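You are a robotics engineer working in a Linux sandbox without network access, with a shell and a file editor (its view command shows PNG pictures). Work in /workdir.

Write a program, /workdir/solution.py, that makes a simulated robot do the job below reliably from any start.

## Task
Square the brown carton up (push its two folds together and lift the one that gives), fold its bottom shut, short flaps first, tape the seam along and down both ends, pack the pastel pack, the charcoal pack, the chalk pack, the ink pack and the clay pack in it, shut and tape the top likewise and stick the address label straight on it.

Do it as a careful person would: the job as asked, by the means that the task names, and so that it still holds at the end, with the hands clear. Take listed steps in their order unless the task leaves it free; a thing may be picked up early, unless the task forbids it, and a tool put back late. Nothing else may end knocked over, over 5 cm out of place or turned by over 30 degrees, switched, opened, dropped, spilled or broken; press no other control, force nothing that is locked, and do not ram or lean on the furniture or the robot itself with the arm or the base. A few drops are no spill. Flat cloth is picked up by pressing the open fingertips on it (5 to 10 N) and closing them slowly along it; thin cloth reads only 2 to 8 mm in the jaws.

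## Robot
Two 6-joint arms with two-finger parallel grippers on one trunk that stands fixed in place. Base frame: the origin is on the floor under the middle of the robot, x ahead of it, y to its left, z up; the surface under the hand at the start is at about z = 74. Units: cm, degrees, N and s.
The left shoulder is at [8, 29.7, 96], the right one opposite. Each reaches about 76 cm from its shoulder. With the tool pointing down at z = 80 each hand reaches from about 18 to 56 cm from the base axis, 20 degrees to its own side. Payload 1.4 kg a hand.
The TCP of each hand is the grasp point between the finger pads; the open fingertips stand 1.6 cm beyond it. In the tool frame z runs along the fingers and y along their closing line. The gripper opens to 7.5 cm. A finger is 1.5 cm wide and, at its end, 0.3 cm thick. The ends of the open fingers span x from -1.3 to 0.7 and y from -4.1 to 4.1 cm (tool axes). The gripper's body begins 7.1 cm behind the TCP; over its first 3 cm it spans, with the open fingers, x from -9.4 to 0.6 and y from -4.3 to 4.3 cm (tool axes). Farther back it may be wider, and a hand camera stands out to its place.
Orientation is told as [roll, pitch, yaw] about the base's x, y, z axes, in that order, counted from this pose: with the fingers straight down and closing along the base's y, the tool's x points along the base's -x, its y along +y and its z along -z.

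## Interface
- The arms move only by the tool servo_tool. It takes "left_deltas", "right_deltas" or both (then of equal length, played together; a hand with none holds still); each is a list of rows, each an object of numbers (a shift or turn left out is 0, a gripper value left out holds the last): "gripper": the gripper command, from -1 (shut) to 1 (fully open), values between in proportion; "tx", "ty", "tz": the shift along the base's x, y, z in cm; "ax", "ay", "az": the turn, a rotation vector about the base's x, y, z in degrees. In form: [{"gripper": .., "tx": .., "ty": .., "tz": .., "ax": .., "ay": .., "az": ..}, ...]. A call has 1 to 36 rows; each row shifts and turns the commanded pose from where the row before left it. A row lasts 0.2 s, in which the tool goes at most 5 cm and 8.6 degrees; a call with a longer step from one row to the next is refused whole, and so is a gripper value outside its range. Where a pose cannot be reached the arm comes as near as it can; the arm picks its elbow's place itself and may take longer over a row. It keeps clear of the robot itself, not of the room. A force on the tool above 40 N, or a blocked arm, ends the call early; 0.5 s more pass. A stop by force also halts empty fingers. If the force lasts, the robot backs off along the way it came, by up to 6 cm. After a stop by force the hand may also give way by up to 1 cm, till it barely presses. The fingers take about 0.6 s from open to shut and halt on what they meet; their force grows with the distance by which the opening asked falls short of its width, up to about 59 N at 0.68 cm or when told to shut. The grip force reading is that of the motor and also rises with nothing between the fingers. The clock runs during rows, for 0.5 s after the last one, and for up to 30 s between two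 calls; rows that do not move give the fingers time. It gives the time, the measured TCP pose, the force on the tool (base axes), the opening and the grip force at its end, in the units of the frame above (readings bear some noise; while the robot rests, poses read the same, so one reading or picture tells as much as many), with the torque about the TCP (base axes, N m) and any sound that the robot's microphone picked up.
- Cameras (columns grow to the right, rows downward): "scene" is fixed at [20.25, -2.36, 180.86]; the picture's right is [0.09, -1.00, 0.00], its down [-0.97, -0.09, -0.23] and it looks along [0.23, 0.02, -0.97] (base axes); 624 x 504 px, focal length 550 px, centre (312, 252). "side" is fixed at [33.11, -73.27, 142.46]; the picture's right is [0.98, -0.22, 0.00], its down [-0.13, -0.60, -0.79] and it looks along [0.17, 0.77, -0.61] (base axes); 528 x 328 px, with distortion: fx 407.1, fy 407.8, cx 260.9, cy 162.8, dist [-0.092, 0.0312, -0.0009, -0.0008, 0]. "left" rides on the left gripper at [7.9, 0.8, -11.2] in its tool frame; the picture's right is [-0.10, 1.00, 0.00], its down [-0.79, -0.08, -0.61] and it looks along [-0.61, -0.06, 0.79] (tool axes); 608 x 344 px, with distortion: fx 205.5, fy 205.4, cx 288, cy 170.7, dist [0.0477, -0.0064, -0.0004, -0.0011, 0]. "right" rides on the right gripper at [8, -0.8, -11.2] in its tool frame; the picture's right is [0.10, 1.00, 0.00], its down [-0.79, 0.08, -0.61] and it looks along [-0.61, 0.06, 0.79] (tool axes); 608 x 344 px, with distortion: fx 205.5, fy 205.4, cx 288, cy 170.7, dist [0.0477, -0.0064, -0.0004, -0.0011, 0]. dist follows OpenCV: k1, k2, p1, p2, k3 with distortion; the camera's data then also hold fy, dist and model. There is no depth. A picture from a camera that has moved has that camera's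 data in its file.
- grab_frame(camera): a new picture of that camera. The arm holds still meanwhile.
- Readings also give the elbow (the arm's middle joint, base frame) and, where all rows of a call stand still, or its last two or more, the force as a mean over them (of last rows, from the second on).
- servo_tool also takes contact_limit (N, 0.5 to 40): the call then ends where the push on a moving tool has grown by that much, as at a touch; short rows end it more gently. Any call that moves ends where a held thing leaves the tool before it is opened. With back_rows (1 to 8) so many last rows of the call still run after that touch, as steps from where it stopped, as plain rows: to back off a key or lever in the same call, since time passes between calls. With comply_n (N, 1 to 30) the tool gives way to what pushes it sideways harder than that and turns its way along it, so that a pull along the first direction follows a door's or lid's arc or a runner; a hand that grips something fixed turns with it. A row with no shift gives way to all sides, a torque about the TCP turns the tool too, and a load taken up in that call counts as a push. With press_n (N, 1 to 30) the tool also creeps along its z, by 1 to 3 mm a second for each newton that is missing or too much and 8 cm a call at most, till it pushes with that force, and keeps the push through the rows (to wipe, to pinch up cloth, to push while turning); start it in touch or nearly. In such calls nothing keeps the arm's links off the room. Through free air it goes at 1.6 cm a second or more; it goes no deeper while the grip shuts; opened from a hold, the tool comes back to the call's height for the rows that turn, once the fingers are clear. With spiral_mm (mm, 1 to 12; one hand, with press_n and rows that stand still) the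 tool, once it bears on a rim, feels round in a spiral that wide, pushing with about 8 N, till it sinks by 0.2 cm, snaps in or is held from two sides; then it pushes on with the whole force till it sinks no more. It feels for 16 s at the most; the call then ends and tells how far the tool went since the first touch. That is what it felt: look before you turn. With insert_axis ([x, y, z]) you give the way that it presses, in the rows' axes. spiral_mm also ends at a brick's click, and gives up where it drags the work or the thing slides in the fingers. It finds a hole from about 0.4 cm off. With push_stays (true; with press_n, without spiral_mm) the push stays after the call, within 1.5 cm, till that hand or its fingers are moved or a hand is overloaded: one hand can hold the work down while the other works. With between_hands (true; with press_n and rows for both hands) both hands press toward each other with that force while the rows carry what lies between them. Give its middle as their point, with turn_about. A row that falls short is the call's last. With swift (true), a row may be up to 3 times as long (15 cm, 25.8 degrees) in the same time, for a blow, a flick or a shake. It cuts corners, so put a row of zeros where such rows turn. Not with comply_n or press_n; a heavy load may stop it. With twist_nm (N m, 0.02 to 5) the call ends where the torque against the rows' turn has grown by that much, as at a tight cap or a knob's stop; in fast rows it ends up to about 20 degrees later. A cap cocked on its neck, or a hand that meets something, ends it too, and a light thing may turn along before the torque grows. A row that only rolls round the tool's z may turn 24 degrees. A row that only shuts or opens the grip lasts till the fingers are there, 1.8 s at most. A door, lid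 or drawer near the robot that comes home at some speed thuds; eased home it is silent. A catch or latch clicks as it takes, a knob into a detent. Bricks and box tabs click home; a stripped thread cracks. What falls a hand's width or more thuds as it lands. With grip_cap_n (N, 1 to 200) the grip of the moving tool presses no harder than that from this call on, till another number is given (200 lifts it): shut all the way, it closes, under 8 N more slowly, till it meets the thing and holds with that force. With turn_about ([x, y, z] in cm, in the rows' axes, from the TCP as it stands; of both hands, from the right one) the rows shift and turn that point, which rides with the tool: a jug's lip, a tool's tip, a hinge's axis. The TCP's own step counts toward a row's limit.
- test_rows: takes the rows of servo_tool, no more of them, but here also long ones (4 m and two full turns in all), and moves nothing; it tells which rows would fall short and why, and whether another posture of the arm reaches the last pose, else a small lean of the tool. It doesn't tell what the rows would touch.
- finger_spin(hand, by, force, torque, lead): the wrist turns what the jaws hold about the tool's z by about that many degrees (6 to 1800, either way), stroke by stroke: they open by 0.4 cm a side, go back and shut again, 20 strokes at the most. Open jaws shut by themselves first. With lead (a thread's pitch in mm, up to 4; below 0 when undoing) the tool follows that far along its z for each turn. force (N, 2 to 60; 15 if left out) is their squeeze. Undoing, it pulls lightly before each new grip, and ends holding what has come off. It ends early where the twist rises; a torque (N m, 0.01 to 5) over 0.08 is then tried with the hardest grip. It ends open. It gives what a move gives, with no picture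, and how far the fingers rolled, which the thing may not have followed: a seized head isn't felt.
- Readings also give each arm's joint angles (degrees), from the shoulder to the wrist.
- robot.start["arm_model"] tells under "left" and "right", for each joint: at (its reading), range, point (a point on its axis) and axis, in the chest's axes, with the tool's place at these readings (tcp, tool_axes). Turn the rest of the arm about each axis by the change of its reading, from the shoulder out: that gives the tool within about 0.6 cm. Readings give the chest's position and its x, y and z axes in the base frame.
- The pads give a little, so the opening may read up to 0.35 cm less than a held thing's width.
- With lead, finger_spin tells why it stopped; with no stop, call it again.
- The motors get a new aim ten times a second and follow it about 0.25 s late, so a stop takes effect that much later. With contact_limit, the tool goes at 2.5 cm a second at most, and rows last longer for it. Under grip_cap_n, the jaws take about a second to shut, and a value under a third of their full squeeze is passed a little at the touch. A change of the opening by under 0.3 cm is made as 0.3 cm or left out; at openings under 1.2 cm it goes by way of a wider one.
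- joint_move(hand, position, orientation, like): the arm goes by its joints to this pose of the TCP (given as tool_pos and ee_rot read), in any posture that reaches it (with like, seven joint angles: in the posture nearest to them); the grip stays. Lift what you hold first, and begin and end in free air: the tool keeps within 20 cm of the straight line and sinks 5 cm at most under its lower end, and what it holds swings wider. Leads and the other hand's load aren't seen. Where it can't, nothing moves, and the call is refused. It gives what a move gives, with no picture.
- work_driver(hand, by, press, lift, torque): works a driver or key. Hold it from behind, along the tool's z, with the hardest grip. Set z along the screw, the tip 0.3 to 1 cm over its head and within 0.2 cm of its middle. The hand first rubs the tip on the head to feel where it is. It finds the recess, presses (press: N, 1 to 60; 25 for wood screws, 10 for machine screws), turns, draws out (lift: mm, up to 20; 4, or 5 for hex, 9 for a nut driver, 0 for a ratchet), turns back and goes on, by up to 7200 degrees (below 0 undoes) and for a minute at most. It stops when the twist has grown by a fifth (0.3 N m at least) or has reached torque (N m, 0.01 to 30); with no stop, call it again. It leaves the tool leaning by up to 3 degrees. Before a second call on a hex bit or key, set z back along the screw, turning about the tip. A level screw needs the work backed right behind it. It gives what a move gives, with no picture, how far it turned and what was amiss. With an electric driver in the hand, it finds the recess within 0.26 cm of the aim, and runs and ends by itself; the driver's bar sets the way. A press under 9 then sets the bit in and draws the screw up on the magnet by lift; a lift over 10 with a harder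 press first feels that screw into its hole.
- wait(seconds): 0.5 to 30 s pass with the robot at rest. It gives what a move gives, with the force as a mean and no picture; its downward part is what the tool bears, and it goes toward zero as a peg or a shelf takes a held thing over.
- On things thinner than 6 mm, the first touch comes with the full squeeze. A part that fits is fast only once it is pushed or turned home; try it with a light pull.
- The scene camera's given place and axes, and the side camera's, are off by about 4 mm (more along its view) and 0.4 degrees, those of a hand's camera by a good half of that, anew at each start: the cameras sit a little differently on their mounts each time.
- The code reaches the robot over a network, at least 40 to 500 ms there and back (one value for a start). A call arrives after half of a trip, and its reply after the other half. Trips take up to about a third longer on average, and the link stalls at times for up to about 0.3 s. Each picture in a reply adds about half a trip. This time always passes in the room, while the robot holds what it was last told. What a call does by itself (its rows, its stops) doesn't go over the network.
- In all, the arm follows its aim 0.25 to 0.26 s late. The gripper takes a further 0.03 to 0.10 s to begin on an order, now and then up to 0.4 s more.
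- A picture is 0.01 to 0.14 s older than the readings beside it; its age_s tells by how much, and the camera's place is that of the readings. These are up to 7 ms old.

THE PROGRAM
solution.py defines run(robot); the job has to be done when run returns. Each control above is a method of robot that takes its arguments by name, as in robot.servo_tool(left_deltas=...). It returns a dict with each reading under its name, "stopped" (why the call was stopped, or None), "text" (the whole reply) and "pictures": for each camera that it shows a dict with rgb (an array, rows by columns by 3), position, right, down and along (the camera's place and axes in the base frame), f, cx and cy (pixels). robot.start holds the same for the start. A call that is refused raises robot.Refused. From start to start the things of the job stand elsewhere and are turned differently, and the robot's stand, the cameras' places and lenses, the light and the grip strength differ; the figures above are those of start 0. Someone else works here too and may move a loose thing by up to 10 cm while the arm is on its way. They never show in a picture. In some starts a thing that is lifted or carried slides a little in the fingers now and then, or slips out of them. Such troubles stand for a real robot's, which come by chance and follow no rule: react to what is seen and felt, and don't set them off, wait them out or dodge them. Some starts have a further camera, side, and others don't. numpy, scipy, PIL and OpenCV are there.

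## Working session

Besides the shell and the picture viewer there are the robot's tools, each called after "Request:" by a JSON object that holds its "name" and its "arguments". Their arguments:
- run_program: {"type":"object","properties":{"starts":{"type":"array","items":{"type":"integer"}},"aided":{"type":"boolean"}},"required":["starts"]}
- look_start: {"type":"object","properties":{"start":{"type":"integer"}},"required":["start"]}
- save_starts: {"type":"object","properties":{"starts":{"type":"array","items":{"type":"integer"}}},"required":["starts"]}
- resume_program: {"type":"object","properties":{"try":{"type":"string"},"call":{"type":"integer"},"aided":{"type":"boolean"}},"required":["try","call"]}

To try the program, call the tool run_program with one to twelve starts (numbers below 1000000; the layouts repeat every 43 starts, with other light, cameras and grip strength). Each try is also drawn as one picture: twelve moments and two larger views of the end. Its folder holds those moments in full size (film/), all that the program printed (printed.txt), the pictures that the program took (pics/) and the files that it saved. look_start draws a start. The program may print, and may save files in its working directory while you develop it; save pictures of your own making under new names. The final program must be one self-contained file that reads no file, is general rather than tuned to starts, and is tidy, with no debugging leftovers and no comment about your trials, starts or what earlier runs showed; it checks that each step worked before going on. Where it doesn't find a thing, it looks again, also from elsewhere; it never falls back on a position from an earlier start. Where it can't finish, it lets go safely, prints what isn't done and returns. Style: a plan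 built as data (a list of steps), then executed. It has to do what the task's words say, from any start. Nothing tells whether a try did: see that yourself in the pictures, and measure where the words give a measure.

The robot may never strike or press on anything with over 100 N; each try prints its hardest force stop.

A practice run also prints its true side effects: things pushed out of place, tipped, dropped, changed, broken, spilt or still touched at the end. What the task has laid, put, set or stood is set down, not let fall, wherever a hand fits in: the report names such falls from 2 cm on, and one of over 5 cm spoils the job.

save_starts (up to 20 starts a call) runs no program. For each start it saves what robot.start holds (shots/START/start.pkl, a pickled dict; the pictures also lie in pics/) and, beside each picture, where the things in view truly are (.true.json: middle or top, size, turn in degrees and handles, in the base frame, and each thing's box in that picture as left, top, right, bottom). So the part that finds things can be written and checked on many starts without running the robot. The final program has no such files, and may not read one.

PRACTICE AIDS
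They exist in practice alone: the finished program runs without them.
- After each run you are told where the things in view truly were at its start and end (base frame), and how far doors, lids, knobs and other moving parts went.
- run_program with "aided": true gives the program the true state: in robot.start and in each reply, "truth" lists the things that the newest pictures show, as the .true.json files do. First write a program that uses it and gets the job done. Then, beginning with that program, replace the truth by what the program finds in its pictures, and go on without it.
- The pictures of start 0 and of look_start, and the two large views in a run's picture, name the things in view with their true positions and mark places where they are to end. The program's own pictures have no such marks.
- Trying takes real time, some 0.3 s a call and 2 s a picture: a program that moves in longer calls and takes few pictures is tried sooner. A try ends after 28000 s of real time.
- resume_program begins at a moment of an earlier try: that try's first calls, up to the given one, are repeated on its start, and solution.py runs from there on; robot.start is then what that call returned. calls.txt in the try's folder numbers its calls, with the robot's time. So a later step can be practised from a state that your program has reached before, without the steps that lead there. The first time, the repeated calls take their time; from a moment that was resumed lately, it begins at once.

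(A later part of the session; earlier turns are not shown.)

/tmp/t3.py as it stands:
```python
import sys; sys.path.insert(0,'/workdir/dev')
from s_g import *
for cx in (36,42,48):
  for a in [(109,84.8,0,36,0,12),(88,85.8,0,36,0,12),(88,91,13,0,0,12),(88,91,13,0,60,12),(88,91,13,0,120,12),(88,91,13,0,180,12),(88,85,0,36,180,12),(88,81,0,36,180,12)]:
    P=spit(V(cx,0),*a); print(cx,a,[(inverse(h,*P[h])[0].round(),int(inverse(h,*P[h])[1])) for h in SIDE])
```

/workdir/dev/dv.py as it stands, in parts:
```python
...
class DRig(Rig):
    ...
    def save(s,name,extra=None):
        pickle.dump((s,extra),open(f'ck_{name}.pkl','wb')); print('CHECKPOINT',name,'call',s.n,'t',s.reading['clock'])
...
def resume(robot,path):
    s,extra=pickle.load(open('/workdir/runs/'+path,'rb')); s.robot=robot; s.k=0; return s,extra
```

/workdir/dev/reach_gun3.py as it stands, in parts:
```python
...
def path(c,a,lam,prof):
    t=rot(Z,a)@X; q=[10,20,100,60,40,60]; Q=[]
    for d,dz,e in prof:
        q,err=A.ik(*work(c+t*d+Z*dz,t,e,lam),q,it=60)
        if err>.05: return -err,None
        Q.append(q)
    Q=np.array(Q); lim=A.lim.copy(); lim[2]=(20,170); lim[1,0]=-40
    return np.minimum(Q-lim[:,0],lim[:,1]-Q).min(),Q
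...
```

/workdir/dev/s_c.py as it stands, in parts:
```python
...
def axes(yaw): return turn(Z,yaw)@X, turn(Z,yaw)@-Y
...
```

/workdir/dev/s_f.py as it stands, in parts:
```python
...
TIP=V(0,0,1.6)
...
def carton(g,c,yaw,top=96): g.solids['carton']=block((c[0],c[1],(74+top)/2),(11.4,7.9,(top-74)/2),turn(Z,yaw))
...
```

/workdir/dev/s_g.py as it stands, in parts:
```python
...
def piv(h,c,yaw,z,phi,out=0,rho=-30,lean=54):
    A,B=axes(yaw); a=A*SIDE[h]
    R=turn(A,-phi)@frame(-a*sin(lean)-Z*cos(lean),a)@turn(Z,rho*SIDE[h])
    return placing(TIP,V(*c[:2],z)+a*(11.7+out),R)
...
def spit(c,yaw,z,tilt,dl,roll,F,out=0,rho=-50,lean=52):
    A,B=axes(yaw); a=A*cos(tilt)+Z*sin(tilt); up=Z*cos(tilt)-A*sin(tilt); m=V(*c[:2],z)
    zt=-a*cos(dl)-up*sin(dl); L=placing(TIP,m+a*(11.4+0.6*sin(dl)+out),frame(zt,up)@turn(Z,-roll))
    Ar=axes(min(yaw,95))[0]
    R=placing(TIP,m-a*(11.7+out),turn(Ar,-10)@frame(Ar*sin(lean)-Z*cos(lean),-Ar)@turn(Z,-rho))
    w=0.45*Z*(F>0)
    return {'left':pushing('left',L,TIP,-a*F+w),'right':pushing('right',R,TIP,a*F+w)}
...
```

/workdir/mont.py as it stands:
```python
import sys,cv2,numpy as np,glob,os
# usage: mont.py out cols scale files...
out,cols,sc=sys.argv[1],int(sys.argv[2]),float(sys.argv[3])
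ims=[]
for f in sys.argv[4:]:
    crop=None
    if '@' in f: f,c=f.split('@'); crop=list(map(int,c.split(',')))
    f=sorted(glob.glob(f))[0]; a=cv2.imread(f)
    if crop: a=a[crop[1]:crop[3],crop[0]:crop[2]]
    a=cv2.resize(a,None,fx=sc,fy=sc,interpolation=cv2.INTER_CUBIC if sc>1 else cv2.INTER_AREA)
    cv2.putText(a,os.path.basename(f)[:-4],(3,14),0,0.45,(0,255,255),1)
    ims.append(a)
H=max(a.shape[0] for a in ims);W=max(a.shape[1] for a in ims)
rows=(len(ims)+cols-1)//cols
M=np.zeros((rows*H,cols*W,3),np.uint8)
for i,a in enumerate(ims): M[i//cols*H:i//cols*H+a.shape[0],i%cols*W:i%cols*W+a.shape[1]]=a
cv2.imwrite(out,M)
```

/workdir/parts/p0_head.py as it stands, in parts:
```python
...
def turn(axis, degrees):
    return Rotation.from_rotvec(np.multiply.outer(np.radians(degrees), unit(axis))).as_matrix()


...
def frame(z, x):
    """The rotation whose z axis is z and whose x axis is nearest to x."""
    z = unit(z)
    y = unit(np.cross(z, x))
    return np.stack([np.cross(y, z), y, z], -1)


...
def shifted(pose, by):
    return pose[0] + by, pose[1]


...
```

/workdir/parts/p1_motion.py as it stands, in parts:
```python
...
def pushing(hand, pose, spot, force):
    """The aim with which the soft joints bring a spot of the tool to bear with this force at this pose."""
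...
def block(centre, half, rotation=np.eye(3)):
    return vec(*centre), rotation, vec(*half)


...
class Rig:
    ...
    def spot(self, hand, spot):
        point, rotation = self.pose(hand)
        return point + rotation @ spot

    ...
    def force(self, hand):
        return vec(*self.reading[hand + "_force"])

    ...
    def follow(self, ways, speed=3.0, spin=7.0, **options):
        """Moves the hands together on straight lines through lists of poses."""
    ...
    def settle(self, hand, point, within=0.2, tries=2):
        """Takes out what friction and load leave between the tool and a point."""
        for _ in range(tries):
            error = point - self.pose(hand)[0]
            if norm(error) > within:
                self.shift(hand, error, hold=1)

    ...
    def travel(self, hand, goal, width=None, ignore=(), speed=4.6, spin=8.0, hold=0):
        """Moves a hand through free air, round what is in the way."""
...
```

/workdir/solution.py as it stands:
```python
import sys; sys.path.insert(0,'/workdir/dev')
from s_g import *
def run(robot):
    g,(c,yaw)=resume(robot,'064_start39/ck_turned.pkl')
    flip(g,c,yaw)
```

```bash
cd /workdir; python3 - <<'E'
s=open('dev/s_g.py').read()
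s=s.replace("frame(zt,up)@turn(Z,-roll))","frame(zt,up)@turn(Z,180-roll))").replace("91,13,","91.5,17,")
open('dev/s_g.py','w').write(s)
E
sed -i 's/91,13,/91.5,17,/g; s/(36,42,48)/(42,)/' /tmp/t3.py; python3 /tmp/t3.py; sed -i 's/flip(g/flip2(g/' solution.py
```

```text
42 (109, 84.8, 0, 36, 0, 12) [(array([ 17.,   8., 136., -12.,  41., -41.]), 38), (array([ 13.,  37.,  94.,  38.,  29., -32.]), 27)]
42 (88, 85.8, 0, 36, 0, 12) [(array([ 13.,  27., 105.,  35.,  27., -78.]), 24), (array([ 12.,  23., 113.,  18.,  32., -22.]), 30)]
42 (88, 91.5, 17, 0, 0, 12) [(array([  8.,  24., 101.,  48.,  14., -81.]), 11), (array([ 13.,  20., 110.,  21.,  31., -21.]), 28)]
42 (88, 91.5, 17, 0, 60, 12) [(array([  6.,  34.,  90.,  51.,  15., -25.]), 13), (array([ 13.,  20., 110.,  21.,  31., -21.]), 28)]
42 (88, 91.5, 17, 0, 120, 12) [(array([ 5., 39., 92., 50., 18., 29.]), 15), (array([ 13.,  20., 110.,  21.,  31., -21.]), 28)]
42 (88, 91.5, 17, 0, 180, 12) [(array([  4.,  35., 105.,  46.,  20.,  85.]), 17), (array([ 13.,  20., 110.,  21.,  31., -21.]), 28)]
42 (88, 85, 0, 36, 180, 12) [(array([  5.,  39., 107.,  35.,  31.,  89.]), 28), (array([ 12.,  24., 113.,  16.,  32., -22.]), 30)]
42 (88, 81, 0, 36, 180, 12) [(array([  5.,  45., 108.,  28.,  31.,  89.]), 28), (array([ 12.,  30., 116.,   8.,  32., -22.]), 30)]
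```

Request:
{"name": "resume_program", "arguments": {"try": "064_start39", "call": 263, "aided": true}}

```text
start 39: the program ran to its end; ended at 391 s after 29 calls; force stops 0; side effects: none; picture: runs/066_start39/film.png
truly, at the start (base frame, cm): brown carton middle [33.1, 3.2, 74.2], turned -80.0 degrees; pastel pack middle [41.2, 26.0, 75.2], turned -178.0 degrees; brown carton inside top [28.7, 2.5, 81.8], turned -80.0 degrees; charcoal pack middle [30.7, 37.0, 75.1], turned 94.0 degrees; chalk pack middle [55.1, 13.8, 75.4], turned -60.0 degrees; ink pack middle [63.8, 33.4, 76.0], turned -92.0 degrees; clay pack middle [63.3, 2.5, 75.2], turned -75.0 degrees; address label middle [68.5, -21.7, 81.5], turned -100.0 degrees; brown carton front bottom flap middle [24.3, 1.8, 74.2], turned to 0.0 degrees (shut 90.0, open 0.0); brown carton left bottom flap middle [24.1, 5.3, 74.8], turned to 0.0 degrees (shut 90.0, open 0.0); brown carton back bottom flap middle [26.8, -13.0, 75.1], turned to 0.0 degrees (shut 90.0, open 0.0); brown carton left wall middle [32.5, 6.7, 74.8], turned to 2.0 degrees (shut 90.0, open 0.0); brown carton back wall middle [35.6, -11.5, 75.1], turned to 178.0 degrees (shut 90.0, open 0.0); brown carton right bottom flap middle [27.8, -16.4, 74.4], turned to -0.0 degrees (shut 90.0, open 0.0); brown carton right wall middle [36.2, -15.0, 74.4], turned to 2.0 degrees (shut 90.0, open 0.0); brown carton front top flap middle [41.8, 4.7, 74.2], turned to 0.0 degrees (shut 90.0, open 0.0)
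truly, at the end (base frame, cm): brown carton middle [39.7, 0.0, 89.5], turned -73.0 degrees; pastel pack middle [41.2, 26.0, 75.2], turned -178.0 degrees; charcoal pack middle [30.7, 37.0, 75.1], turned 94.0 degrees; chalk pack middle [55.1, 13.8, 75.4], turned -60.0 degrees; ink pack middle [63.8, 33.4, 76.0], turned -92.0 degrees; clay pack middle [63.3, 2.5, 75.2], turned -75.0 degrees; address label middle [68.5, -21.7, 81.5], turned -100.0 degrees; brown carton right wall middle [43.0, -11.0, 81.8], turned to 87.5 degrees (shut 90.0, open 0.0); brown carton right top flap middle [34.8, -13.4, 81.9], turned to 1.2 degrees (shut 90.0, open 0.0); brown carton left bottom flap middle [41.9, 8.0, 82.0], turned to 94.4 degrees (shut 90.0, open 0.0); brown carton left wall middle [36.6, 10.4, 81.8], turned to 87.5 degrees (shut 90.0, open 0.0); brown carton front bottom flap middle [44.5, 1.5, 85.7], turned to 90.4 degrees (shut 90.0, open 0.0); brown carton back bottom flap middle [44.7, 0.9, 78.0], turned to 90.3 degrees (shut 90.0, open 0.0); brown carton left top flap middle [28.4, 8.0, 81.8], turned to -0.0 degrees (shut 90.0, open 0.0); brown carton back wall middle [39.9, -0.6, 74.2], turned to 92.5 degrees (shut 90.0, open 0.0); brown carton front top flap middle [31.2, -2.5, 89.5], turned to 0.8 degrees (shut 90.0, open 0.0)
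truly, parts that move: brown carton front bottom flap turns from 90 (shut) to 0 (open) degrees: 0 at the start, 0 to 90.4 on the way, 90.4 at the end; brown carton left bottom flap turns from 90 (shut) to 0 (open) degrees: 0 at the start, 0 to 95.6 on the way, 94.4 at the end; brown carton back bottom flap turns from 90 (shut) to 0 (open) degrees: 0 at the start, 0 to 90.3 on the way, 90.3 at the end; brown carton left wall turns from 90 (shut) to 0 (open) degrees: 2 at the start, 2 to 87.6 on the way, 87.5 at the end; brown carton back wall turns from 90 (shut) to 0 (open) degrees: 178 at the start, 92.5 to 178 on the way, 92.5 at the end; brown carton right bottom flap turns from 90 (shut) to 0 (open) degrees: -0 at the start, -0 to 91.4 on the way, 90.6 at the end; brown carton right wall turns from 90 (shut) to 0 (open) degrees: 2 at the start, 2 to 87.5 on the way, 87.5 at the end; brown carton front top flap turns from 90 (shut) to 0 (open) degrees: 0 at the start, 0 to 0.8 on the way, 0.8 at the end
(84.8, 0, 36, 0, 12) c [40.   0.  86.6] yaw 112.0 axis [[0.0, 0.0, 1.0]] shear 87.6 bb90 fb90 lb96 rb91 F [-6. 11.  1.] [  5. -10.   0.]
     tips [array([-4.1, 10.7, 85.2]), array([  3.1, -10.7,  84.8])]
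(85.8, 0, 36, 0, 12) c [42.6  0.2 87. ] yaw 92.0 axis [[0.0, 0.03, 1.0]] shear 87.6 bb90 fb90 lb96 rb91 F [-3. 10. -1.] [  3. -11.  -1.]
     tips [array([ 0.4, 11.3, 85.8]), array([ -0.4, -11.3,  86.2])]
(91.5, 17, 0, 0, 12) c [42.4  0.3 89.4] yaw 92.0 axis [[0.33, -0.07, 0.94]] shear 87.6 bb90 fb90 lb96 rb91 F [-0. 10. -1.] [ -1. -12.  -3.]
     tips [array([-0. , 11.5, 91.4]), array([ -0.3, -11.1,  88.2])]
(91.5, 17, 0, 60, 12) c [41.9 -0.3 91.4] yaw 95.0 axis [[0.34, -0.24, 0.91]] shear 87.5 bb90 fb90 lb96 rb91 F [-4. 10.  3.] [ -0. -12.   1.]
     tips [array([ 0. , 10.5, 95.1]), array([ -0.3, -11.4,  88. ])]
(91.5, 17, 0, 120, 12) c [42.9  0.1 91. ] yaw 87.0 axis [[0.38, -0.26, 0.89]] shear 87.5 bb90 fb90 lb95 rb91 F [ 0. 10.  4.] [ -1. -11.  -5.]
     tips [array([ 0.6, 10.4, 95.8]), array([ -0.8, -11.1,  88. ])]
(91.5, 17, 0, 180, 12) c [40.1 -0.2 89.8] yaw 110.0 axis [[0.63, 0.14, 0.76]] shear 87.6 bb90 fb90 lb95 rb91 F [-2. 14.  0.] [  2. -12.  -4.]
     tips [array([-1. , 10.4, 92.1]), array([  1. , -11.3,  88.6])]
(85, 0, 36, 180, 12) c [40.3 -0.4 86.4] yaw 111.0 axis [[0.85, 0.33, 0.42]] shear 87.5 bb90 fb90 lb95 rb91 F [-2.  9.  1.] [ 1. -8.  1.]
     tips [array([-0.5, 10.6, 86.8]), array([  1.6, -11.3,  86.9])]
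(80.75, 0, 36, 180, 12) c [40.1 -0.4 82.5] yaw 111.0 axis [[0.93, 0.36, 0.06]] shear 87.5 bb90 fb90 lb94 rb91 F [-2.  8. -0.] [ 3. -7.  2.]
     tips [array([-0.6, 10.6, 82.1]), array([  1.8, -11.2,  82.9])]
(81.05, 0, 36, 180, 0, 3) c [39.8 -0.3 81.8] yaw 107.0 axis [[0.96, 0.29, 0.0]] shear 87.5 bb90 fb90 lb94 rb91 F [-2. -1.  1.] [-1.  1.  2.]
     tips [array([ 0.7, 14.2, 81.8]), array([  0.4, -14.7,  81.7])]
free c [39.8 -0.3 81.8] yaw 107.0 axis [[0.96, 0.29, 0.0]] shear 87.5 bb90 fb90 lb94 rb91 F [-2. -1.  1.] [-1.  1.  2.]
```

```bash
cd /workdir; python3 mont.py v/a.png 3 1.7 $(ls runs/066_start39/p0*_scene.png | sed 's/$/@170,130,470,400/')
```

```text
(no output)
```

View /workdir/v/a.png

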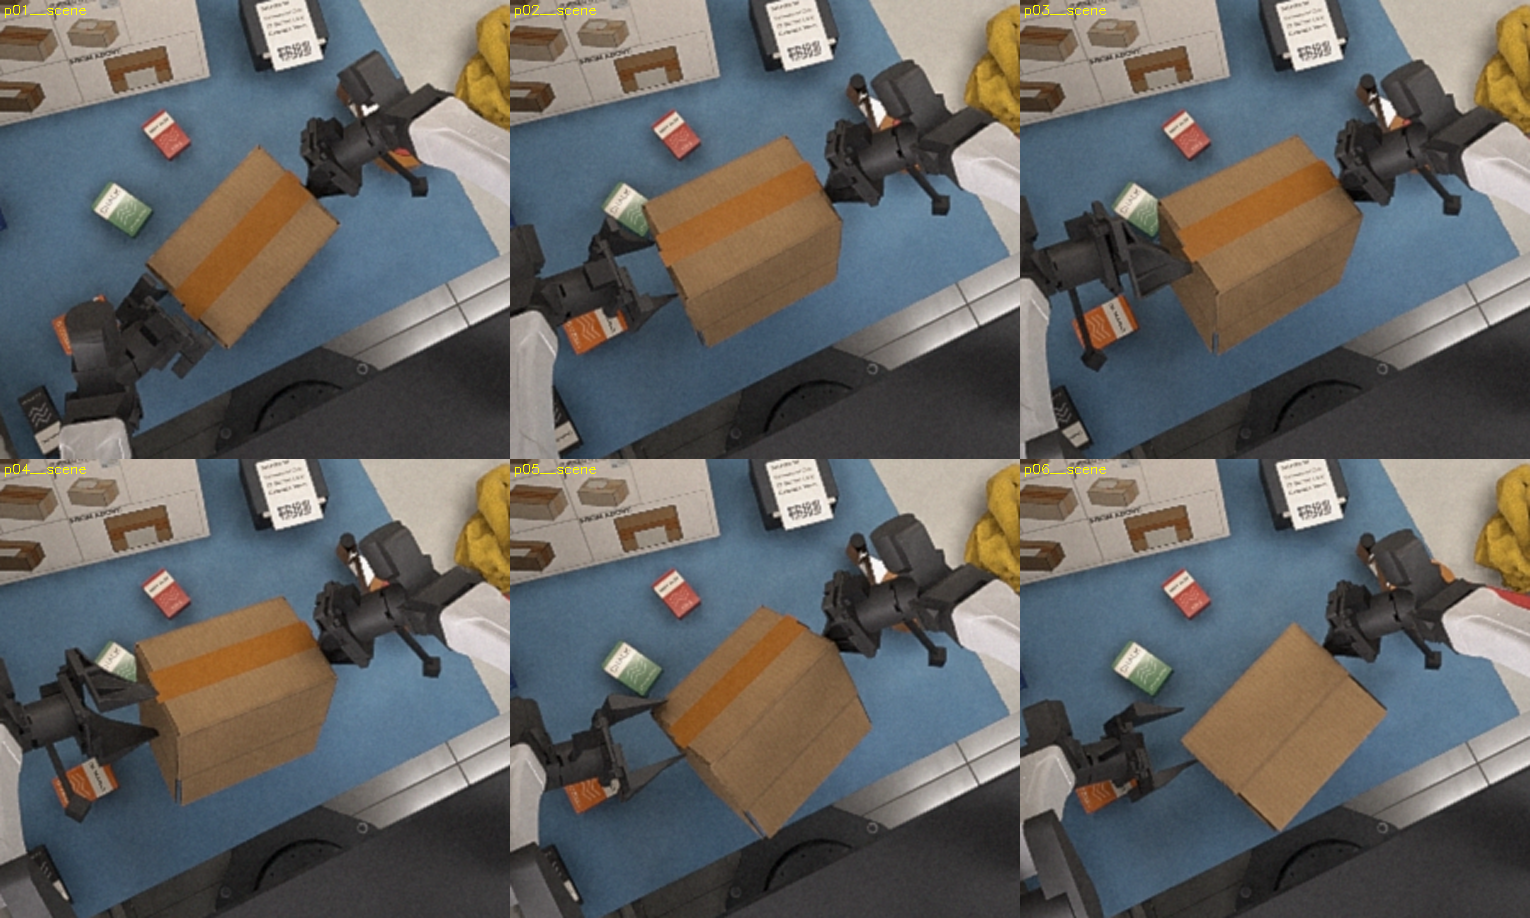

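```bash
cd /workdir; cat >> dev/s_g.py <<'E'
def stroke(g,c,yaw,z,home,z2,F=14,first=True):
    P=lambda h,c,yaw,z,phi,out=0: piv(h,c,yaw,z,phi,out,rho=-45)
    for h in SIDE: g.travel(h,P(h,c,yaw,z,45,2.5),width=0,hold=1)
    for h in SIDE: g.settle(h,P(h,c,yaw,z,45,2.5)[0],0.2,1)
    def both(*a,**k):
        g.follow({h:[pushing(h,P(h,*x[:4]),TIP,-axes(x[1])[0]*SIDE[h]*x[4]+0.45*Z*(x[2]>86)) for x in a] for h in SIDE},**k); g.box(str(a[-1][2:])); print('     tips',[(g.spot(h,TIP)-V(*c[:2],0)).round(1) for h in SIDE])
    both((c,yaw,z,45,0),(c,yaw,z,45,F),speed=1,hold=1); g.pic('scene')
    c,yaw=home,90
    both((c,yaw,z+2,45,F),speed=1,spin=4)
    both((c,yaw,90,25,F),speed=1,spin=4); both((c,yaw,90,-28,F),spin=5,hold=1); g.pic('scene')
    both((c,yaw,z2,-28,F),speed=0.8,hold=1); g.pic('scene')
    g.follow({h:[P(h,c,yaw,z2,-28),P(h,c,yaw,z2,-28,3)] for h in SIDE},speed=1.2); return g.box('free')
E
cat > solution.py <<'E'
import sys; sys.path.insert(0,'/workdir/dev')
from s_g import *
def run(robot):
    g,(c,yaw)=resume(robot,'064_start39/ck_turned.pkl')
    B=axes(yaw)[1]
    c,yaw=stroke(g,c-2*B,yaw,84.5,V(42,0),83.6)
    g.solids['carton']=block((c[0]-3.5,c[1],82),(11.4,9,8),turn(Z,yaw)); g.save('lying',(c,yaw))
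    B=axes(yaw)[1]
    c,yaw=stroke(g,c-2.2*B,yaw,81.6,V(42,0),81.2); g.save('upright',(c,yaw))
E
```

```text
(no output)
```

Request:
{"name": "resume_program", "arguments": {"try": "064_start39", "call": 263, "aided": true}}

```text
start 39: the program ran to its end; ended at 414 s after 38 calls; force stops 0; side effects: none; picture: runs/067_start39/film.png
truly, at the start (base frame, cm): brown carton middle [33.1, 3.2, 74.2], turned -80.0 degrees; pastel pack middle [41.2, 26.0, 75.2], turned -178.0 degrees; brown carton inside top [28.7, 2.5, 81.8], turned -80.0 degrees; charcoal pack middle [30.7, 37.0, 75.1], turned 94.0 degrees; chalk pack middle [55.1, 13.8, 75.4], turned -60.0 degrees; ink pack middle [63.8, 33.4, 76.0], turned -92.0 degrees; clay pack middle [63.3, 2.5, 75.2], turned -75.0 degrees; address label middle [68.5, -21.7, 81.5], turned -100.0 degrees; brown carton front bottom flap middle [24.3, 1.8, 74.2], turned to 0.0 degrees (shut 90.0, open 0.0); brown carton left bottom flap middle [24.1, 5.3, 74.8], turned to 0.0 degrees (shut 90.0, open 0.0); brown carton back bottom flap middle [26.8, -13.0, 75.1], turned to 0.0 degrees (shut 90.0, open 0.0); brown carton left wall middle [32.5, 6.7, 74.8], turned to 2.0 degrees (shut 90.0, open 0.0); brown carton back wall middle [35.6, -11.5, 75.1], turned to 178.0 degrees (shut 90.0, open 0.0); brown carton right bottom flap middle [27.8, -16.4, 74.4], turned to -0.0 degrees (shut 90.0, open 0.0); brown carton right wall middle [36.2, -15.0, 74.4], turned to 2.0 degrees (shut 90.0, open 0.0); brown carton front top flap middle [41.8, 4.7, 74.2], turned to 0.0 degrees (shut 90.0, open 0.0)
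truly, at the end (base frame, cm): brown carton middle [50.4, -0.5, 79.2], turned -98.0 degrees; pastel pack middle [41.2, 26.0, 75.2], turned -178.0 degrees; brown carton inside top [42.8, 0.6, 74.8], turned -98.0 degrees; charcoal pack middle [30.7, 37.0, 75.1], turned 94.0 degrees; chalk pack middle [54.8, 14.5, 75.4], turned -68.0 degrees; ink pack middle [63.8, 33.4, 76.0], turned -92.0 degrees; clay pack middle [63.3, 2.5, 75.2], turned -75.0 degrees; address label middle [68.5, -21.7, 81.5], turned -100.0 degrees; brown carton left wall middle [44.4, 11.4, 79.2], turned to 87.5 degrees (shut 90.0, open 0.0); brown carton right wall middle [41.1, -10.8, 79.2], turned to 87.5 degrees (shut 90.0, open 0.0); brown carton left top flap middle [44.3, 11.3, 87.7], turned to 1.4 degrees (shut 90.0, open 0.0); brown carton right top flap middle [41.2, -10.7, 87.7], turned to 1.4 degrees (shut 90.0, open 0.0); brown carton left bottom flap middle [44.0, 7.6, 74.7], turned to 92.6 degrees (shut 90.0, open 0.0); brown carton right bottom flap middle [41.5, -7.0, 74.6], turned to 90.4 degrees (shut 90.0, open 0.0); brown carton back wall middle [35.1, 1.1, 79.2], turned to 92.5 degrees (shut 90.0, open 0.0); brown carton back top flap middle [35.2, 1.1, 88.1], turned to 1.2 degrees (shut 90.0, open 0.0)
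truly, parts that move: brown carton front bottom flap turns from 90 (shut) to 0 (open) degrees: 0 at the start, 0 to 90.4 on the way, 90.4 at the end; brown carton left bottom flap turns from 90 (shut) to 0 (open) degrees: 0 at the start, 0 to 95.6 on the way, 92.6 at the end; brown carton back bottom flap turns from 90 (shut) to 0 (open) degrees: 0 at the start, 0 to 90.3 on the way, 90.3 at the end; brown carton left wall turns from 90 (shut) to 0 (open) degrees: 2 at the start, 2 to 87.6 on the way, 87.5 at the end; brown carton back wall turns from 90 (shut) to 0 (open) degrees: 178 at the start, 92.5 to 178 on the way, 92.5 at the end; brown carton right bottom flap turns from 90 (shut) to 0 (open) degrees: -0 at the start, -0 to 91.4 on the way, 90.4 at the end; brown carton right wall turns from 90 (shut) to 0 (open) degrees: 2 at the start, 2 to 87.5 on the way, 87.5 at the end; brown carton front top flap turns from 90 (shut) to 0 (open) degrees: 0 at the start, 0 to 0.8 on the way, 0.8 at the end
   route left [263] clearance [2.2 4.3 6.2 4.5 4.5 5.5 4.7 3.4 2.4 1.6 0.9]
(84.5, 45, 14) c [39.7 -0.2 86.6] yaw 109.0 axis [[0.0, 0.0, 1.0]] shear 87.6 fb90 lb96 rb91 F [-6. 12.  1.] [  4. -12.  -1.]
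     tips [array([-4.1, 10.6, 84.8]), array([  2.7, -10.8,  84.1])]
(86.5, 45, 14) c [44.  -0.4 89.5] yaw 73.0 axis [[0.08, -0.22, 0.97]] shear 87.6 bb90 fb90 lb96 rb91 F [ 1. 10.  3.] [ -1. -11.  -4.]
     tips [array([ 2.9, 11. , 90.4]), array([-4.3, -9.8, 85. ])]
(90, 25, 14) c [41.   1.4 86.8] yaw 73.0 axis [[0.46, -0.03, -0.89]] shear 87.6 fb90 lb94 rb91 F [ 0. 10.  0.] [ -6. -11.  -3.]
     tips [array([ 2.8, 11.5, 91.8]), array([ -2.6, -10.4,  89.3])]
(90, -28, 14) c [42.6  0.2 85.7] yaw 83.0 axis [[0.78, -0.06, -0.63]] shear 87.5 bb90 fb90 lb94 rb91 F [-4. 11. -1.] [ -7. -12.  -0.]
     tips [array([ 0.5, 11.3, 89.7]), array([ -1. , -11.3,  90.5])]
(83.6, -28, 14) c [43.2  0.1 83.3] yaw 83.0 axis [[0.76, -0.1, -0.64]] shear 87.5 bb90 fb90 lb94 rb91 F [ 2. 13.  2.] [ -2. -12.   2.]
     tips [array([ 0.9, 11.3, 85. ]), array([ -0.8, -11.2,  85.1])]
free c [49.4 -0.7 80.6] yaw 84.0 axis [[0.01, 0.13, -0.99]] shear 87.5 lb93 rb91 F [-4. -1.  1.] [-4.  1. -1.]
CHECKPOINT lying call 282 t 381.8
(81.6, 45, 14) c [47.4 -0.5 81.1] yaw 78.0 axis [[0.23, -0.06, -0.97]] shear 87.5 bb90 lb93 rb91 F [ 3. 13.  1.] [ -5. -13.   1.]
     tips [array([ 1.1, 10.9, 82.3]), array([ -2.2, -11.2,  81.9])]
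(83.6, 45, 14) c [41.4 -0.8 82.8] yaw 102.0 axis [[0.02, -0.24, -0.97]] shear 87.5 bb90 lb93 lt6 rb91 F [ 0. 10. -5.] [ 4. -8.  0.]
     tips [array([-3.3,  9.9, 81.7]), array([  2.5, -11.2,  85.9])]
(90, 25, 14) c [41.2 -0.8 87.6] yaw 98.0 axis [[-0.25, -0.24, -0.94]] shear 87.5 bb90 fb90 lb93 lt8 rb91 F [-3. 11. -4.] [  2. -11.  -1.]
     tips [array([-2.2, 10.5, 88. ]), array([  2.1, -11.4,  90.8])]
(90, -28, 14) c [40.9  0.4 87.2] yaw 82.0 axis [[-0.54, 0.09, -0.84]] shear 87.5 bb90 lb93 rb90 F [-4. 10. -0.] [ -6. -10.  -1.]
     tips [array([ 0.5, 11.3, 89.9]), array([ -1. , -11.3,  90.4])]
(81.2, -28, 14) c [42.8  0.4 79.4] yaw 82.0 axis [[0.0, 0.01, -1.0]] shear 87.5 bb90 lb93 rb90 F [ 2. 12.  1.] [ -1. -12.   2.]
     tips [array([ 0.9, 11.3, 81.9]), array([ -0.8, -11.1,  82.7])]
free c [42.8  0.3 79.2] yaw 82.0 axis [[0.0, 0.0, -1.0]] shear 87.5 lb93 rb90 F [-5.  0.  1.] [-4.  1.  1.]
CHECKPOINT upright call 301 t 413.4
```

```bash
cd /workdir; cat >> dev/s_g.py <<'E'
def flip3(g,c,yaw,home,z=82.6,F=10):
    P=lambda h,c,yaw,z,phi,out=0: piv(h,c,yaw,z,phi,out,rho=-35)
    for h in SIDE: g.travel(h,P(h,c,yaw,z,20,2.5),width=0,hold=1)
    for h in SIDE: g.settle(h,P(h,c,yaw,z,20,2.5)[0],0.2,1)
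    def both(*a,**k):
        g.follow({h:[pushing(h,P(h,*x[:4]),TIP,-axes(x[1])[0]*SIDE[h]*x[4]+0.45*Z*(x[2]>86)) for x in a] for h in SIDE},**k); g.box(str(a[-1][2:])); print('     tips',[(g.spot(h,TIP)-V(*c[:2],0)).round(1) for h in SIDE])
    both((c,yaw,z,20,0),(c,yaw,z,20,5),speed=1,hold=1)
    c,yaw=home,92
    both((c,yaw,z,20,5),speed=1,spin=4); both((c,yaw,z,20,F),speed=1)
    both((c,yaw,90,20,F),speed=1,spin=4); both((c,yaw,90,-20,F),spin=5,hold=3); both((c,yaw,90,0,F),spin=5,hold=1); g.pic('scene')
    both((c,yaw,82.5,0,F),speed=0.8,hold=1);
    both((c,yaw,82.5,0,4),speed=0.8,hold=1);
    g.follow({h:[P(h,c,yaw,82.8,0),P(h,c,yaw,82.8,0,3)] for h in SIDE},speed=1.2); return g.box('free')
E
cat > solution.py <<'E'
import sys; sys.path.insert(0,'/workdir/dev')
from s_g import *
def run(robot):
    g,(c,yaw)=resume(robot,'064_start39/ck_turned.pkl')
    c,yaw=flip3(g,c,yaw,V(41,0)); g.solids['carton']=block((c[0],c[1],83),(11.4,7.9,9.2),turn(Z,yaw))
    g.follow({h:[shifted(g.aim[h],Z*12+Y*SIDE[h]*5)] for h in SIDE}); g.pic('scene')
    g.save('upright',(c,yaw))
E
```

```text
(no output)
```

Request:
{"name": "resume_program", "arguments": {"try": "064_start39", "call": 263, "aided": true}}

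```text
start 39: the program ran to its end; ended at 386 s after 24 calls; force stops 0; side effects: none; picture: runs/068_start39/film.png
truly, at the start (base frame, cm): brown carton middle [33.1, 3.2, 74.2], turned -80.0 degrees; pastel pack middle [41.2, 26.0, 75.2], turned -178.0 degrees; brown carton inside top [28.7, 2.5, 81.8], turned -80.0 degrees; charcoal pack middle [30.7, 37.0, 75.1], turned 94.0 degrees; chalk pack middle [55.1, 13.8, 75.4], turned -60.0 degrees; ink pack middle [63.8, 33.4, 76.0], turned -92.0 degrees; clay pack middle [63.3, 2.5, 75.2], turned -75.0 degrees; address label middle [68.5, -21.7, 81.5], turned -100.0 degrees; brown carton front bottom flap middle [24.3, 1.8, 74.2], turned to 0.0 degrees (shut 90.0, open 0.0); brown carton left bottom flap middle [24.1, 5.3, 74.8], turned to 0.0 degrees (shut 90.0, open 0.0); brown carton back bottom flap middle [26.8, -13.0, 75.1], turned to 0.0 degrees (shut 90.0, open 0.0); brown carton left wall middle [32.5, 6.7, 74.8], turned to 2.0 degrees (shut 90.0, open 0.0); brown carton back wall middle [35.6, -11.5, 75.1], turned to 178.0 degrees (shut 90.0, open 0.0); brown carton right bottom flap middle [27.8, -16.4, 74.4], turned to -0.0 degrees (shut 90.0, open 0.0); brown carton right wall middle [36.2, -15.0, 74.4], turned to 2.0 degrees (shut 90.0, open 0.0); brown carton front top flap middle [41.8, 4.7, 74.2], turned to 0.0 degrees (shut 90.0, open 0.0)
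truly, at the end (base frame, cm): brown carton middle [32.1, 0.6, 86.6], turned -89.0 degrees; pastel pack middle [41.2, 26.0, 75.2], turned -178.0 degrees; brown carton inside top [39.8, 0.7, 91.1], turned -89.0 degrees; charcoal pack middle [30.7, 37.0, 75.1], turned 94.0 degrees; chalk pack middle [55.1, 13.8, 75.4], turned -60.0 degrees; ink pack middle [63.8, 33.4, 76.0], turned -92.0 degrees; clay pack middle [63.3, 2.5, 75.2], turned -75.0 degrees; address label middle [68.5, -21.7, 81.5], turned -100.0 degrees; brown carton left wall middle [39.7, 11.5, 86.6], turned to 87.5 degrees (shut 90.0, open 0.0); brown carton right wall middle [39.9, -10.8, 86.6], turned to 87.5 degrees (shut 90.0, open 0.0); brown carton left bottom flap middle [39.6, 7.7, 91.0], turned to 95.5 degrees (shut 90.0, open 0.0); brown carton right bottom flap middle [40.0, -7.0, 91.2], turned to 91.3 degrees (shut 90.0, open 0.0); brown carton left top flap middle [39.7, 11.5, 78.2], turned to -0.0 degrees (shut 90.0, open 0.0); brown carton right top flap middle [39.9, -10.7, 78.2], turned to 1.2 degrees (shut 90.0, open 0.0); brown carton front bottom flap middle [35.9, 0.6, 91.7], turned to 90.4 degrees (shut 90.0, open 0.0); brown carton back bottom flap middle [43.7, 0.1, 91.7], turned to 90.3 degrees (shut 90.0, open 0.0)
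truly, parts that move: brown carton front bottom flap turns from 90 (shut) to 0 (open) degrees: 0 at the start, 0 to 90.4 on the way, 90.4 at the end; brown carton left bottom flap turns from 90 (shut) to 0 (open) degrees: 0 at the start, 0 to 95.6 on the way, 95.5 at the end; brown carton back bottom flap turns from 90 (shut) to 0 (open) degrees: 0 at the start, 0 to 90.3 on the way, 90.3 at the end; brown carton left wall turns from 90 (shut) to 0 (open) degrees: 2 at the start, 2 to 87.6 on the way, 87.5 at the end; brown carton back wall turns from 90 (shut) to 0 (open) degrees: 178 at the start, 92.5 to 178 on the way, 92.5 at the end; brown carton right bottom flap turns from 90 (shut) to 0 (open) degrees: -0 at the start, -0 to 91.4 on the way, 91.3 at the end; brown carton right wall turns from 90 (shut) to 0 (open) degrees: 2 at the start, 2 to 87.5 on the way, 87.5 at the end; brown carton front top flap turns from 90 (shut) to 0 (open) degrees: 0 at the start, 0 to 0.8 on the way, 0.8 at the end
(82.6, 20, 5) c [39.7 -0.1 86.6] yaw 109.0 axis [[0.0, 0.0, 1.0]] shear 87.6 fb90 lb96 rb91 F [-3.  5.  1.] [ 4. -4. -1.]
     tips [array([-4.1, 10.8, 82.8]), array([  3.2, -11. ,  82. ])]
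(82.6, 20, 5) c [39.9  0.  86.6] yaw 92.0 axis [[0.0, 0.0, 1.0]] shear 87.6 bb90 lb96 rb91 F [-2.  3.  1.] [ 2. -6. -2.]
     tips [array([ 0.3, 11.3, 83.1]), array([ -0.5, -11.6,  82.4])]
(82.6, 20, 10) c [39.9  0.1 86.6] yaw 92.0 axis [[0.0, 0.0, 1.0]] shear 87.6 bb90 lb96 rb91 F [-3.  7.  1.] [ 2. -9. -1.]
     tips [array([-0.3, 11.3, 82.8]), array([ -0.1, -11.5,  82.5])]
(90, 20, 10) c [40.2  0.2 86.8] yaw 93.0 axis [[0.0, 0.01, 1.0]] shear 87.5 bb90 fb90 lb96 rb91 F [-0.  7. -2.] [-0. -8. -2.]
     tips [array([-0.5, 11.3, 88.8]), array([ -0.1, -11.4,  89.5])]
(90, -20, 10) c [39.8  0.2 86.6] yaw 91.0 axis [[0.0, 0.0, 1.0]] shear 87.5 bb90 fb90 lb96 rb91 F [-3.  8. -0.] [-5. -8. -1.]
     tips [array([-0.3, 11.4, 90.1]), array([ -0.5, -11.4,  90.5])]
(90, 0, 10) c [39.8  0.3 86.6] yaw 91.0 axis [[0.0, 0.0, 1.0]] shear 87.5 bb90 fb90 lb96 rb91 F [ 4. 10. -1.] [  3. -10.   0.]
     tips [array([ 0.1, 11.5, 89.9]), array([ -0.3, -11.3,  90.1])]
(82.5, 0, 10) c [39.8  0.4 86.6] yaw 91.0 axis [[0.0, 0.0, 1.0]] shear 87.5 bb90 lb96 rb91 F [ 0. 11.  2.] [  0. -10.   0.]
     tips [array([ 0.6, 11.4, 83.8]), array([ -0. , -11.2,  83.8])]
(82.5, 0, 4) c [39.8  0.4 86.6] yaw 91.0 axis [[0.0, 0.0, 1.0]] shear 87.5 bb90 lb96 rb91 F [-2.  4.  2.] [-0. -4.  2.]
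     tips [array([ 0.6, 11.6, 83.5]), array([  0.2, -11.4,  83.6])]
free c [39.8  0.4 86.6] yaw 91.0 axis [[0.0, 0.0, 1.0]] shear 87.5 bb90 lb96 rb91 F [-2. -1. -0.] [-4.  0. -0.]
CHECKPOINT upright call 287 t 385.5
```

```bash
cd /workdir; cat > solution.py <<'E'
import sys; sys.path.insert(0,'/workdir/dev')
from s_g import *
def run(robot):
    g,(c,yaw)=resume(robot,'064_start39/ck_turned.pkl')
    z=86.5
    def trial(c,yaw,phi,rho,lean,F):
        P=lambda h,z,out=0: piv(h,c,yaw,z,phi,out,rho=rho,lean=lean)
        for h in SIDE: g.travel(h,P(h,z,2),width=0,hold=1)
        def both(z,F,**k): g.follow({h:[pushing(h,P(h,z),TIP,-axes(yaw)[0]*SIDE[h]*F)] for h in SIDE},speed=1,**k)
        both(z,0); both(z,F,hold=1); s='phi %d rho %d lean %d F %d:'%(phi,rho,lean,F)
        for dz in (0,2.5,4.5,4.5):
            both(z+dz,F,hold=1); cc,_=g.box(None); s+='  tips %.1f box %.1f F %.0f'%(np.mean([g.spot(h,TIP)[2] for h in SIDE]),cc[2],g.force('left')[1])
        print(s); both(z-0.5,F); g.follow({h:[P(h,z),P(h,z,2)] for h in SIDE},speed=1.2); return g.box(None)
    P=lambda h,c,yaw,z,phi,out=0: piv(h,c,yaw,z,phi,out,rho=-35)
    for h in SIDE: g.travel(h,P(h,c,yaw,z,20,2.5),width=0,hold=1)
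    g.follow({h:[pushing(h,P(h,*x[:4]),TIP,-axes(x[1])[0]*SIDE[h]*x[4]) for x in ((c,yaw,z,20,0),(c,yaw,z,20,5),(V(41,0),90,z,20,5),(V(41,0),90,z,20,0))] for h in SIDE},speed=1,spin=4)
    g.follow({h:[P(h,V(41,0),90,z,20,2)] for h in SIDE}); c,yaw=g.box('start'); carton(g,c,yaw,92); g.save('straight',(c,yaw))
    for a in ((20,-35,54,10),(20,-35,54,10),(0,0,54,10),(0,-90,40,10),(0,-90,60,10),(0,-60,70,10),(20,-35,54,5)): c,yaw=trial(c,yaw,*a); carton(g,c,yaw,92)
E
```

```text
(no output)
```

Request:
{"name": "resume_program", "arguments": {"try": "064_start39", "call": 263, "aided": true}}

```text
start 39: the program ran to its end; ended at 493 s after 110 calls; force stops 0; side effects: none; picture: runs/069_start39/film.png
truly, at the start (base frame, cm): brown carton middle [33.1, 3.2, 74.2], turned -80.0 degrees; pastel pack middle [41.2, 26.0, 75.2], turned -178.0 degrees; brown carton inside top [28.7, 2.5, 81.8], turned -80.0 degrees; charcoal pack middle [30.7, 37.0, 75.1], turned 94.0 degrees; chalk pack middle [55.1, 13.8, 75.4], turned -60.0 degrees; ink pack middle [63.8, 33.4, 76.0], turned -92.0 degrees; clay pack middle [63.3, 2.5, 75.2], turned -75.0 degrees; address label middle [68.5, -21.7, 81.5], turned -100.0 degrees; brown carton front bottom flap middle [24.3, 1.8, 74.2], turned to 0.0 degrees (shut 90.0, open 0.0); brown carton left bottom flap middle [24.1, 5.3, 74.8], turned to 0.0 degrees (shut 90.0, open 0.0); brown carton back bottom flap middle [26.8, -13.0, 75.1], turned to 0.0 degrees (shut 90.0, open 0.0); brown carton left wall middle [32.5, 6.7, 74.8], turned to 2.0 degrees (shut 90.0, open 0.0); brown carton back wall middle [35.6, -11.5, 75.1], turned to 178.0 degrees (shut 90.0, open 0.0); brown carton right bottom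 flap middle [27.8, -16.4, 74.4], turned to -0.0 degrees (shut 90.0, open 0.0); brown carton right wall middle [36.2, -15.0, 74.4], turned to 2.0 degrees (shut 90.0, open 0.0); brown carton front top flap middle [41.8, 4.7, 74.2], turned to 0.0 degrees (shut 90.0, open 0.0)
truly, at the end (base frame, cm): brown carton middle [30.3, 1.8, 86.6], turned -89.0 degrees; pastel pack middle [41.2, 26.0, 75.2], turned -178.0 degrees; brown carton inside top [37.9, 2.0, 91.1], turned -89.0 degrees; charcoal pack middle [30.7, 37.0, 75.1], turned 94.0 degrees; chalk pack middle [55.1, 13.8, 75.4], turned -60.0 degrees; ink pack middle [63.8, 33.4, 76.0], turned -92.0 degrees; clay pack middle [63.3, 2.5, 75.2], turned -75.0 degrees; address label middle [68.5, -21.7, 81.5], turned -100.0 degrees; brown carton left wall middle [37.7, 12.8, 86.6], turned to 87.5 degrees (shut 90.0, open 0.0); brown carton right wall middle [38.2, -9.5, 86.6], turned to 87.5 degrees (shut 90.0, open 0.0); brown carton right bottom flap middle [38.3, -5.7, 91.2], turned to 91.2 degrees (shut 90.0, open 0.0); brown carton left bottom flap middle [37.6, 9.0, 91.0], turned to 95.3 degrees (shut 90.0, open 0.0); brown carton left top flap middle [37.7, 12.8, 78.2], turned to -0.0 degrees (shut 90.0, open 0.0); brown carton right top flap middle [38.2, -9.4, 78.2], turned to 1.2 degrees (shut 90.0, open 0.0); brown carton front bottom flap middle [34.1, 1.9, 91.7], turned to 90.3 degrees (shut 90.0, open 0.0); brown carton back bottom flap middle [41.8, 1.4, 91.7], turned to 90.2 degrees (shut 90.0, open 0.0)
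truly, parts that move: brown carton front bottom flap turns from 90 (shut) to 0 (open) degrees: 0 at the start, 0 to 90.4 on the way, 90.3 at the end; brown carton left bottom flap turns from 90 (shut) to 0 (open) degrees: 0 at the start, 0 to 95.6 on the way, 95.3 at the end; brown carton back bottom flap turns from 90 (shut) to 0 (open) degrees: 0 at the start, 0 to 90.3 on the way, 90.2 at the end; brown carton left wall turns from 90 (shut) to 0 (open) degrees: 2 at the start, 2 to 87.6 on the way, 87.5 at the end; brown carton back wall turns from 90 (shut) to 0 (open) degrees: 178 at the start, 92.5 to 178 on the way, 92.5 at the end; brown carton right bottom flap turns from 90 (shut) to 0 (open) degrees: -0 at the start, -0 to 91.4 on the way, 91.2 at the end; brown carton right wall turns from 90 (shut) to 0 (open) degrees: 2 at the start, 2 to 87.5 on the way, 87.5 at the end; brown carton front top flap turns from 90 (shut) to 0 (open) degrees: 0 at the start, 0 to 0 on the way, 0 at the end
start c [37.9  0.2 86.6] yaw 89.0 axis [[0.0, 0.0, 1.0]] shear 87.5 bb90 lb96 rb91 F [-3. -0.  0.] [ 2.  0. -1.]
CHECKPOINT straight call 268 t 367.3
phi 20 rho -35 lean 54 F 10:  tips 87.3 box 86.7 F 9  tips 88.2 box 86.7 F 7  tips 90.2 box 86.7 F 8  tips 90.2 box 86.7 F 9
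phi 20 rho -35 lean 54 F 10:  tips 86.9 box 86.6 F 10  tips 88.3 box 86.7 F 7  tips 90.1 box 86.7 F 8  tips 90.1 box 86.7 F 8
phi 0 rho 0 lean 54 F 10:  tips 87.3 box 86.6 F 9  tips 88.2 box 86.6 F 7  tips 90.1 box 86.6 F 8  tips 90.1 box 86.6 F 7
phi 0 rho -90 lean 40 F 10:  tips 87.4 box 86.6 F 9  tips 88.0 box 87.2 F 7  tips 90.0 box 89.2 F 7  tips 90.0 box 89.2 F 8
phi 0 rho -90 lean 60 F 10:  tips 86.5 box 86.6 F 8  tips 88.1 box 86.6 F 7  tips 90.1 box 86.6 F 6  tips 90.1 box 86.6 F 7
phi 0 rho -60 lean 70 F 10:  tips 86.3 box 86.6 F 7  tips 88.0 box 86.6 F 6  tips 90.1 box 86.6 F 6  tips 90.1 box 86.6 F 7
phi 20 rho -35 lean 54 F 5:  tips 87.1 box 86.6 F 4  tips 88.3 box 86.6 F 2  tips 90.2 box 86.6 F 3  tips 90.2 box 86.6 F 4
```

```bash
cd /workdir; cat > solution.py <<'E'
import sys; sys.path.insert(0,'/workdir/dev')
from s_g import *
def run(robot):
    g,(c,yaw)=resume(robot,'069_start39/ck_straight.pkl')
    def trial(c,yaw,z,phi,rho,lean,F,w=0):
        P=lambda h,z,out=0: piv(h,c,yaw,z,phi,out+w/2*cos(lean),rho=rho,lean=lean)
        for h in SIDE: g.travel(h,P(h,z,2),width=w)
        def both(*zF,**k): g.follow({h:[pushing(h,P(h,z),TIP,-axes(yaw)[0]*SIDE[h]*F) for z,F in zF] for h in SIDE},speed=1,**k)
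        both((z,0),(z,F),hold=1); s='z %.1f phi %d rho %d lean %d F %d w %.1f:'%(z,phi,rho,lean,F,w); z0=np.mean([g.spot(h,TIP)[2] for h in SIDE])
        both((z+4,F),hold=2); cc,_=g.box(None); s+='  tips %.1f box %.1f F %.0f'%(np.mean([g.spot(h,TIP)[2] for h in SIDE])-z0,cc[2]-86.6,g.force('left')[1])
        print(s); both((z-0.5,F),(z,0)); g.follow({h:[P(h,z,2)] for h in SIDE},speed=1.2); return g.box(None)
    for a in ((86.5,0,-90,40,5),(86.5,0,-90,30,7),(86.5,0,-90,48,7),(86.5,0,-70,40,7),(84.5,0,-90,40,7),(84.5,0,-70,40,7),(84.5,0,-70,50,7),(84.5,0,-90,60,7,2),(84.5,0,-30,54,7,2),(84.5,0,-30,54,7,0),(84.5,0,-30,54,14,0)): c,yaw=trial(c,yaw,*a); carton(g,c,yaw,92)
E
```

```text
(no output)
```

Request:
{"name": "resume_program", "arguments": {"try": "069_start39", "call": 268, "aided": true}}

```text
start 39: the program ran to its end; ended at 513 s after 88 calls; force stops 0; side effects: none; picture: runs/070_start39/film.png
truly, at the start (base frame, cm): brown carton middle [33.1, 3.2, 74.2], turned -80.0 degrees; pastel pack middle [41.2, 26.0, 75.2], turned -178.0 degrees; brown carton inside top [28.7, 2.5, 81.8], turned -80.0 degrees; charcoal pack middle [30.7, 37.0, 75.1], turned 94.0 degrees; chalk pack middle [55.1, 13.8, 75.4], turned -60.0 degrees; ink pack middle [63.8, 33.4, 76.0], turned -92.0 degrees; clay pack middle [63.3, 2.5, 75.2], turned -75.0 degrees; address label middle [68.5, -21.7, 81.5], turned -100.0 degrees; brown carton front bottom flap middle [24.3, 1.8, 74.2], turned to 0.0 degrees (shut 90.0, open 0.0); brown carton left bottom flap middle [24.1, 5.3, 74.8], turned to 0.0 degrees (shut 90.0, open 0.0); brown carton back bottom flap middle [26.8, -13.0, 75.1], turned to 0.0 degrees (shut 90.0, open 0.0); brown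 carton left wall middle [32.5, 6.7, 74.8], turned to 2.0 degrees (shut 90.0, open 0.0); brown carton back wall middle [35.6, -11.5, 75.1], turned to 178.0 degrees (shut 90.0, open 0.0); brown carton right bottom flap middle [27.8, -16.4, 74.4], turned to -0.0 degrees (shut 90.0, open 0.0); brown carton right wall middle [36.2, -15.0, 74.4], turned to 2.0 degrees (shut 90.0, open 0.0); brown carton front top flap middle [41.8, 4.7, 74.2], turned to 0.0 degrees (shut 90.0, open 0.0)
truly, at the end (base frame, cm): brown carton middle [41.9, 1.2, 89.5], turned -104.0 degrees; pastel pack middle [41.2, 26.0, 75.2], turned -178.0 degrees; charcoal pack middle [30.7, 37.0, 75.1], turned 94.0 degrees; chalk pack middle [55.1, 13.8, 75.4], turned -60.0 degrees; ink pack middle [63.8, 33.4, 76.0], turned -92.0 degrees; clay pack middle [63.3, 2.5, 75.2], turned -75.0 degrees; address label middle [68.5, -21.7, 81.5], turned -100.0 degrees; brown carton left wall middle [44.6, 11.7, 81.8], turned to 87.5 degrees (shut 90.0, open 0.0); brown carton right wall middle [39.0, -10.0, 81.8], turned to 87.5 degrees (shut 90.0, open 0.0); brown carton left top flap middle [36.3, 13.8, 81.8], turned to -0.0 degrees (shut 90.0, open 0.0); brown carton right bottom flap middle [44.5, -7.4, 81.7], turned to 90.0 degrees (shut 90.0, open 0.0); brown carton left bottom flap middle [48.0, 6.9, 82.0], turned to 92.3 degrees (shut 90.0, open 0.0); brown carton right top flap middle [30.8, -7.8, 81.9], turned to 1.4 degrees (shut 90.0, open 0.0); brown carton front bottom flap middle [46.8, -0.1, 85.7], turned to 90.3 degrees (shut 90.0, open 0.0); brown carton front top flap middle [33.3, 3.4, 89.5], turned to 1.0 degrees (shut 90.0, open 0.0); brown carton back bottom flap middle [46.6, -0.7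, 78.0], turned to 90.2 degrees (shut 90.0, open 0.0)
truly, parts that move: brown carton front bottom flap turns from 90 (shut) to 0 (open) degrees: 0 at the start, 0 to 90.4 on the way, 90.3 at the end; brown carton left bottom flap turns from 90 (shut) to 0 (open) degrees: 0 at the start, 0 to 95.6 on the way, 92.3 at the end; brown carton back bottom flap turns from 90 (shut) to 0 (open) degrees: 0 at the start, 0 to 90.3 on the way, 90.2 at the end; brown carton left wall turns from 90 (shut) to 0 (open) degrees: 2 at the start, 2 to 87.6 on the way, 87.5 at the end; brown carton back wall turns from 90 (shut) to 0 (open) degrees: 178 at the start, 92.5 to 178 on the way, 92.5 at the end; brown carton right bottom flap turns from 90 (shut) to 0 (open) degrees: -0 at the start, -0 to 91.4 on the way, 90 at the end; brown carton right wall turns from 90 (shut) to 0 (open) degrees: 2 at the start, 2 to 87.6 on the way, 87.5 at the end; brown carton front top flap turns from 90 (shut) to 0 (open) degrees: 0 at the start, 0 to 1 on the way, 1 at the end
z 86.5 phi 0 rho -90 lean 40 F 5 w 0.0:  tips 2.3 box 2.2 F 3
z 86.5 phi 0 rho -90 lean 30 F 7 w 0.0:  tips 2.4 box 2.4 F 5
z 86.5 phi 0 rho -90 lean 48 F 7 w 0.0:  tips 2.5 box 2.5 F 4
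z 86.5 phi 0 rho -70 lean 40 F 7 w 0.0:  tips 2.2 box 2.1 F 5
z 84.5 phi 0 rho -90 lean 40 F 7 w 0.0:  tips 2.3 box 2.2 F 4
z 84.5 phi 0 rho -70 lean 40 F 7 w 0.0:  tips 2.2 box 2.2 F 4
z 84.5 phi 0 rho -70 lean 50 F 7 w 0.0:  tips 3.6 box 3.5 F 6
z 84.5 phi 0 rho -90 lean 60 F 7 w 2.0:  tips 2.5 box -4.7 F 3
z 84.5 phi 0 rho -30 lean 54 F 7 w 2.0:  tips 2.5 box -4.7 F 5
z 84.5 phi 0 rho -30 lean 54 F 7 w 0.0:  tips 2.6 box -4.8 F 6
z 84.5 phi 0 rho -30 lean 54 F 14 w 0.0:  tips 2.7 box -4.8 F 11
```

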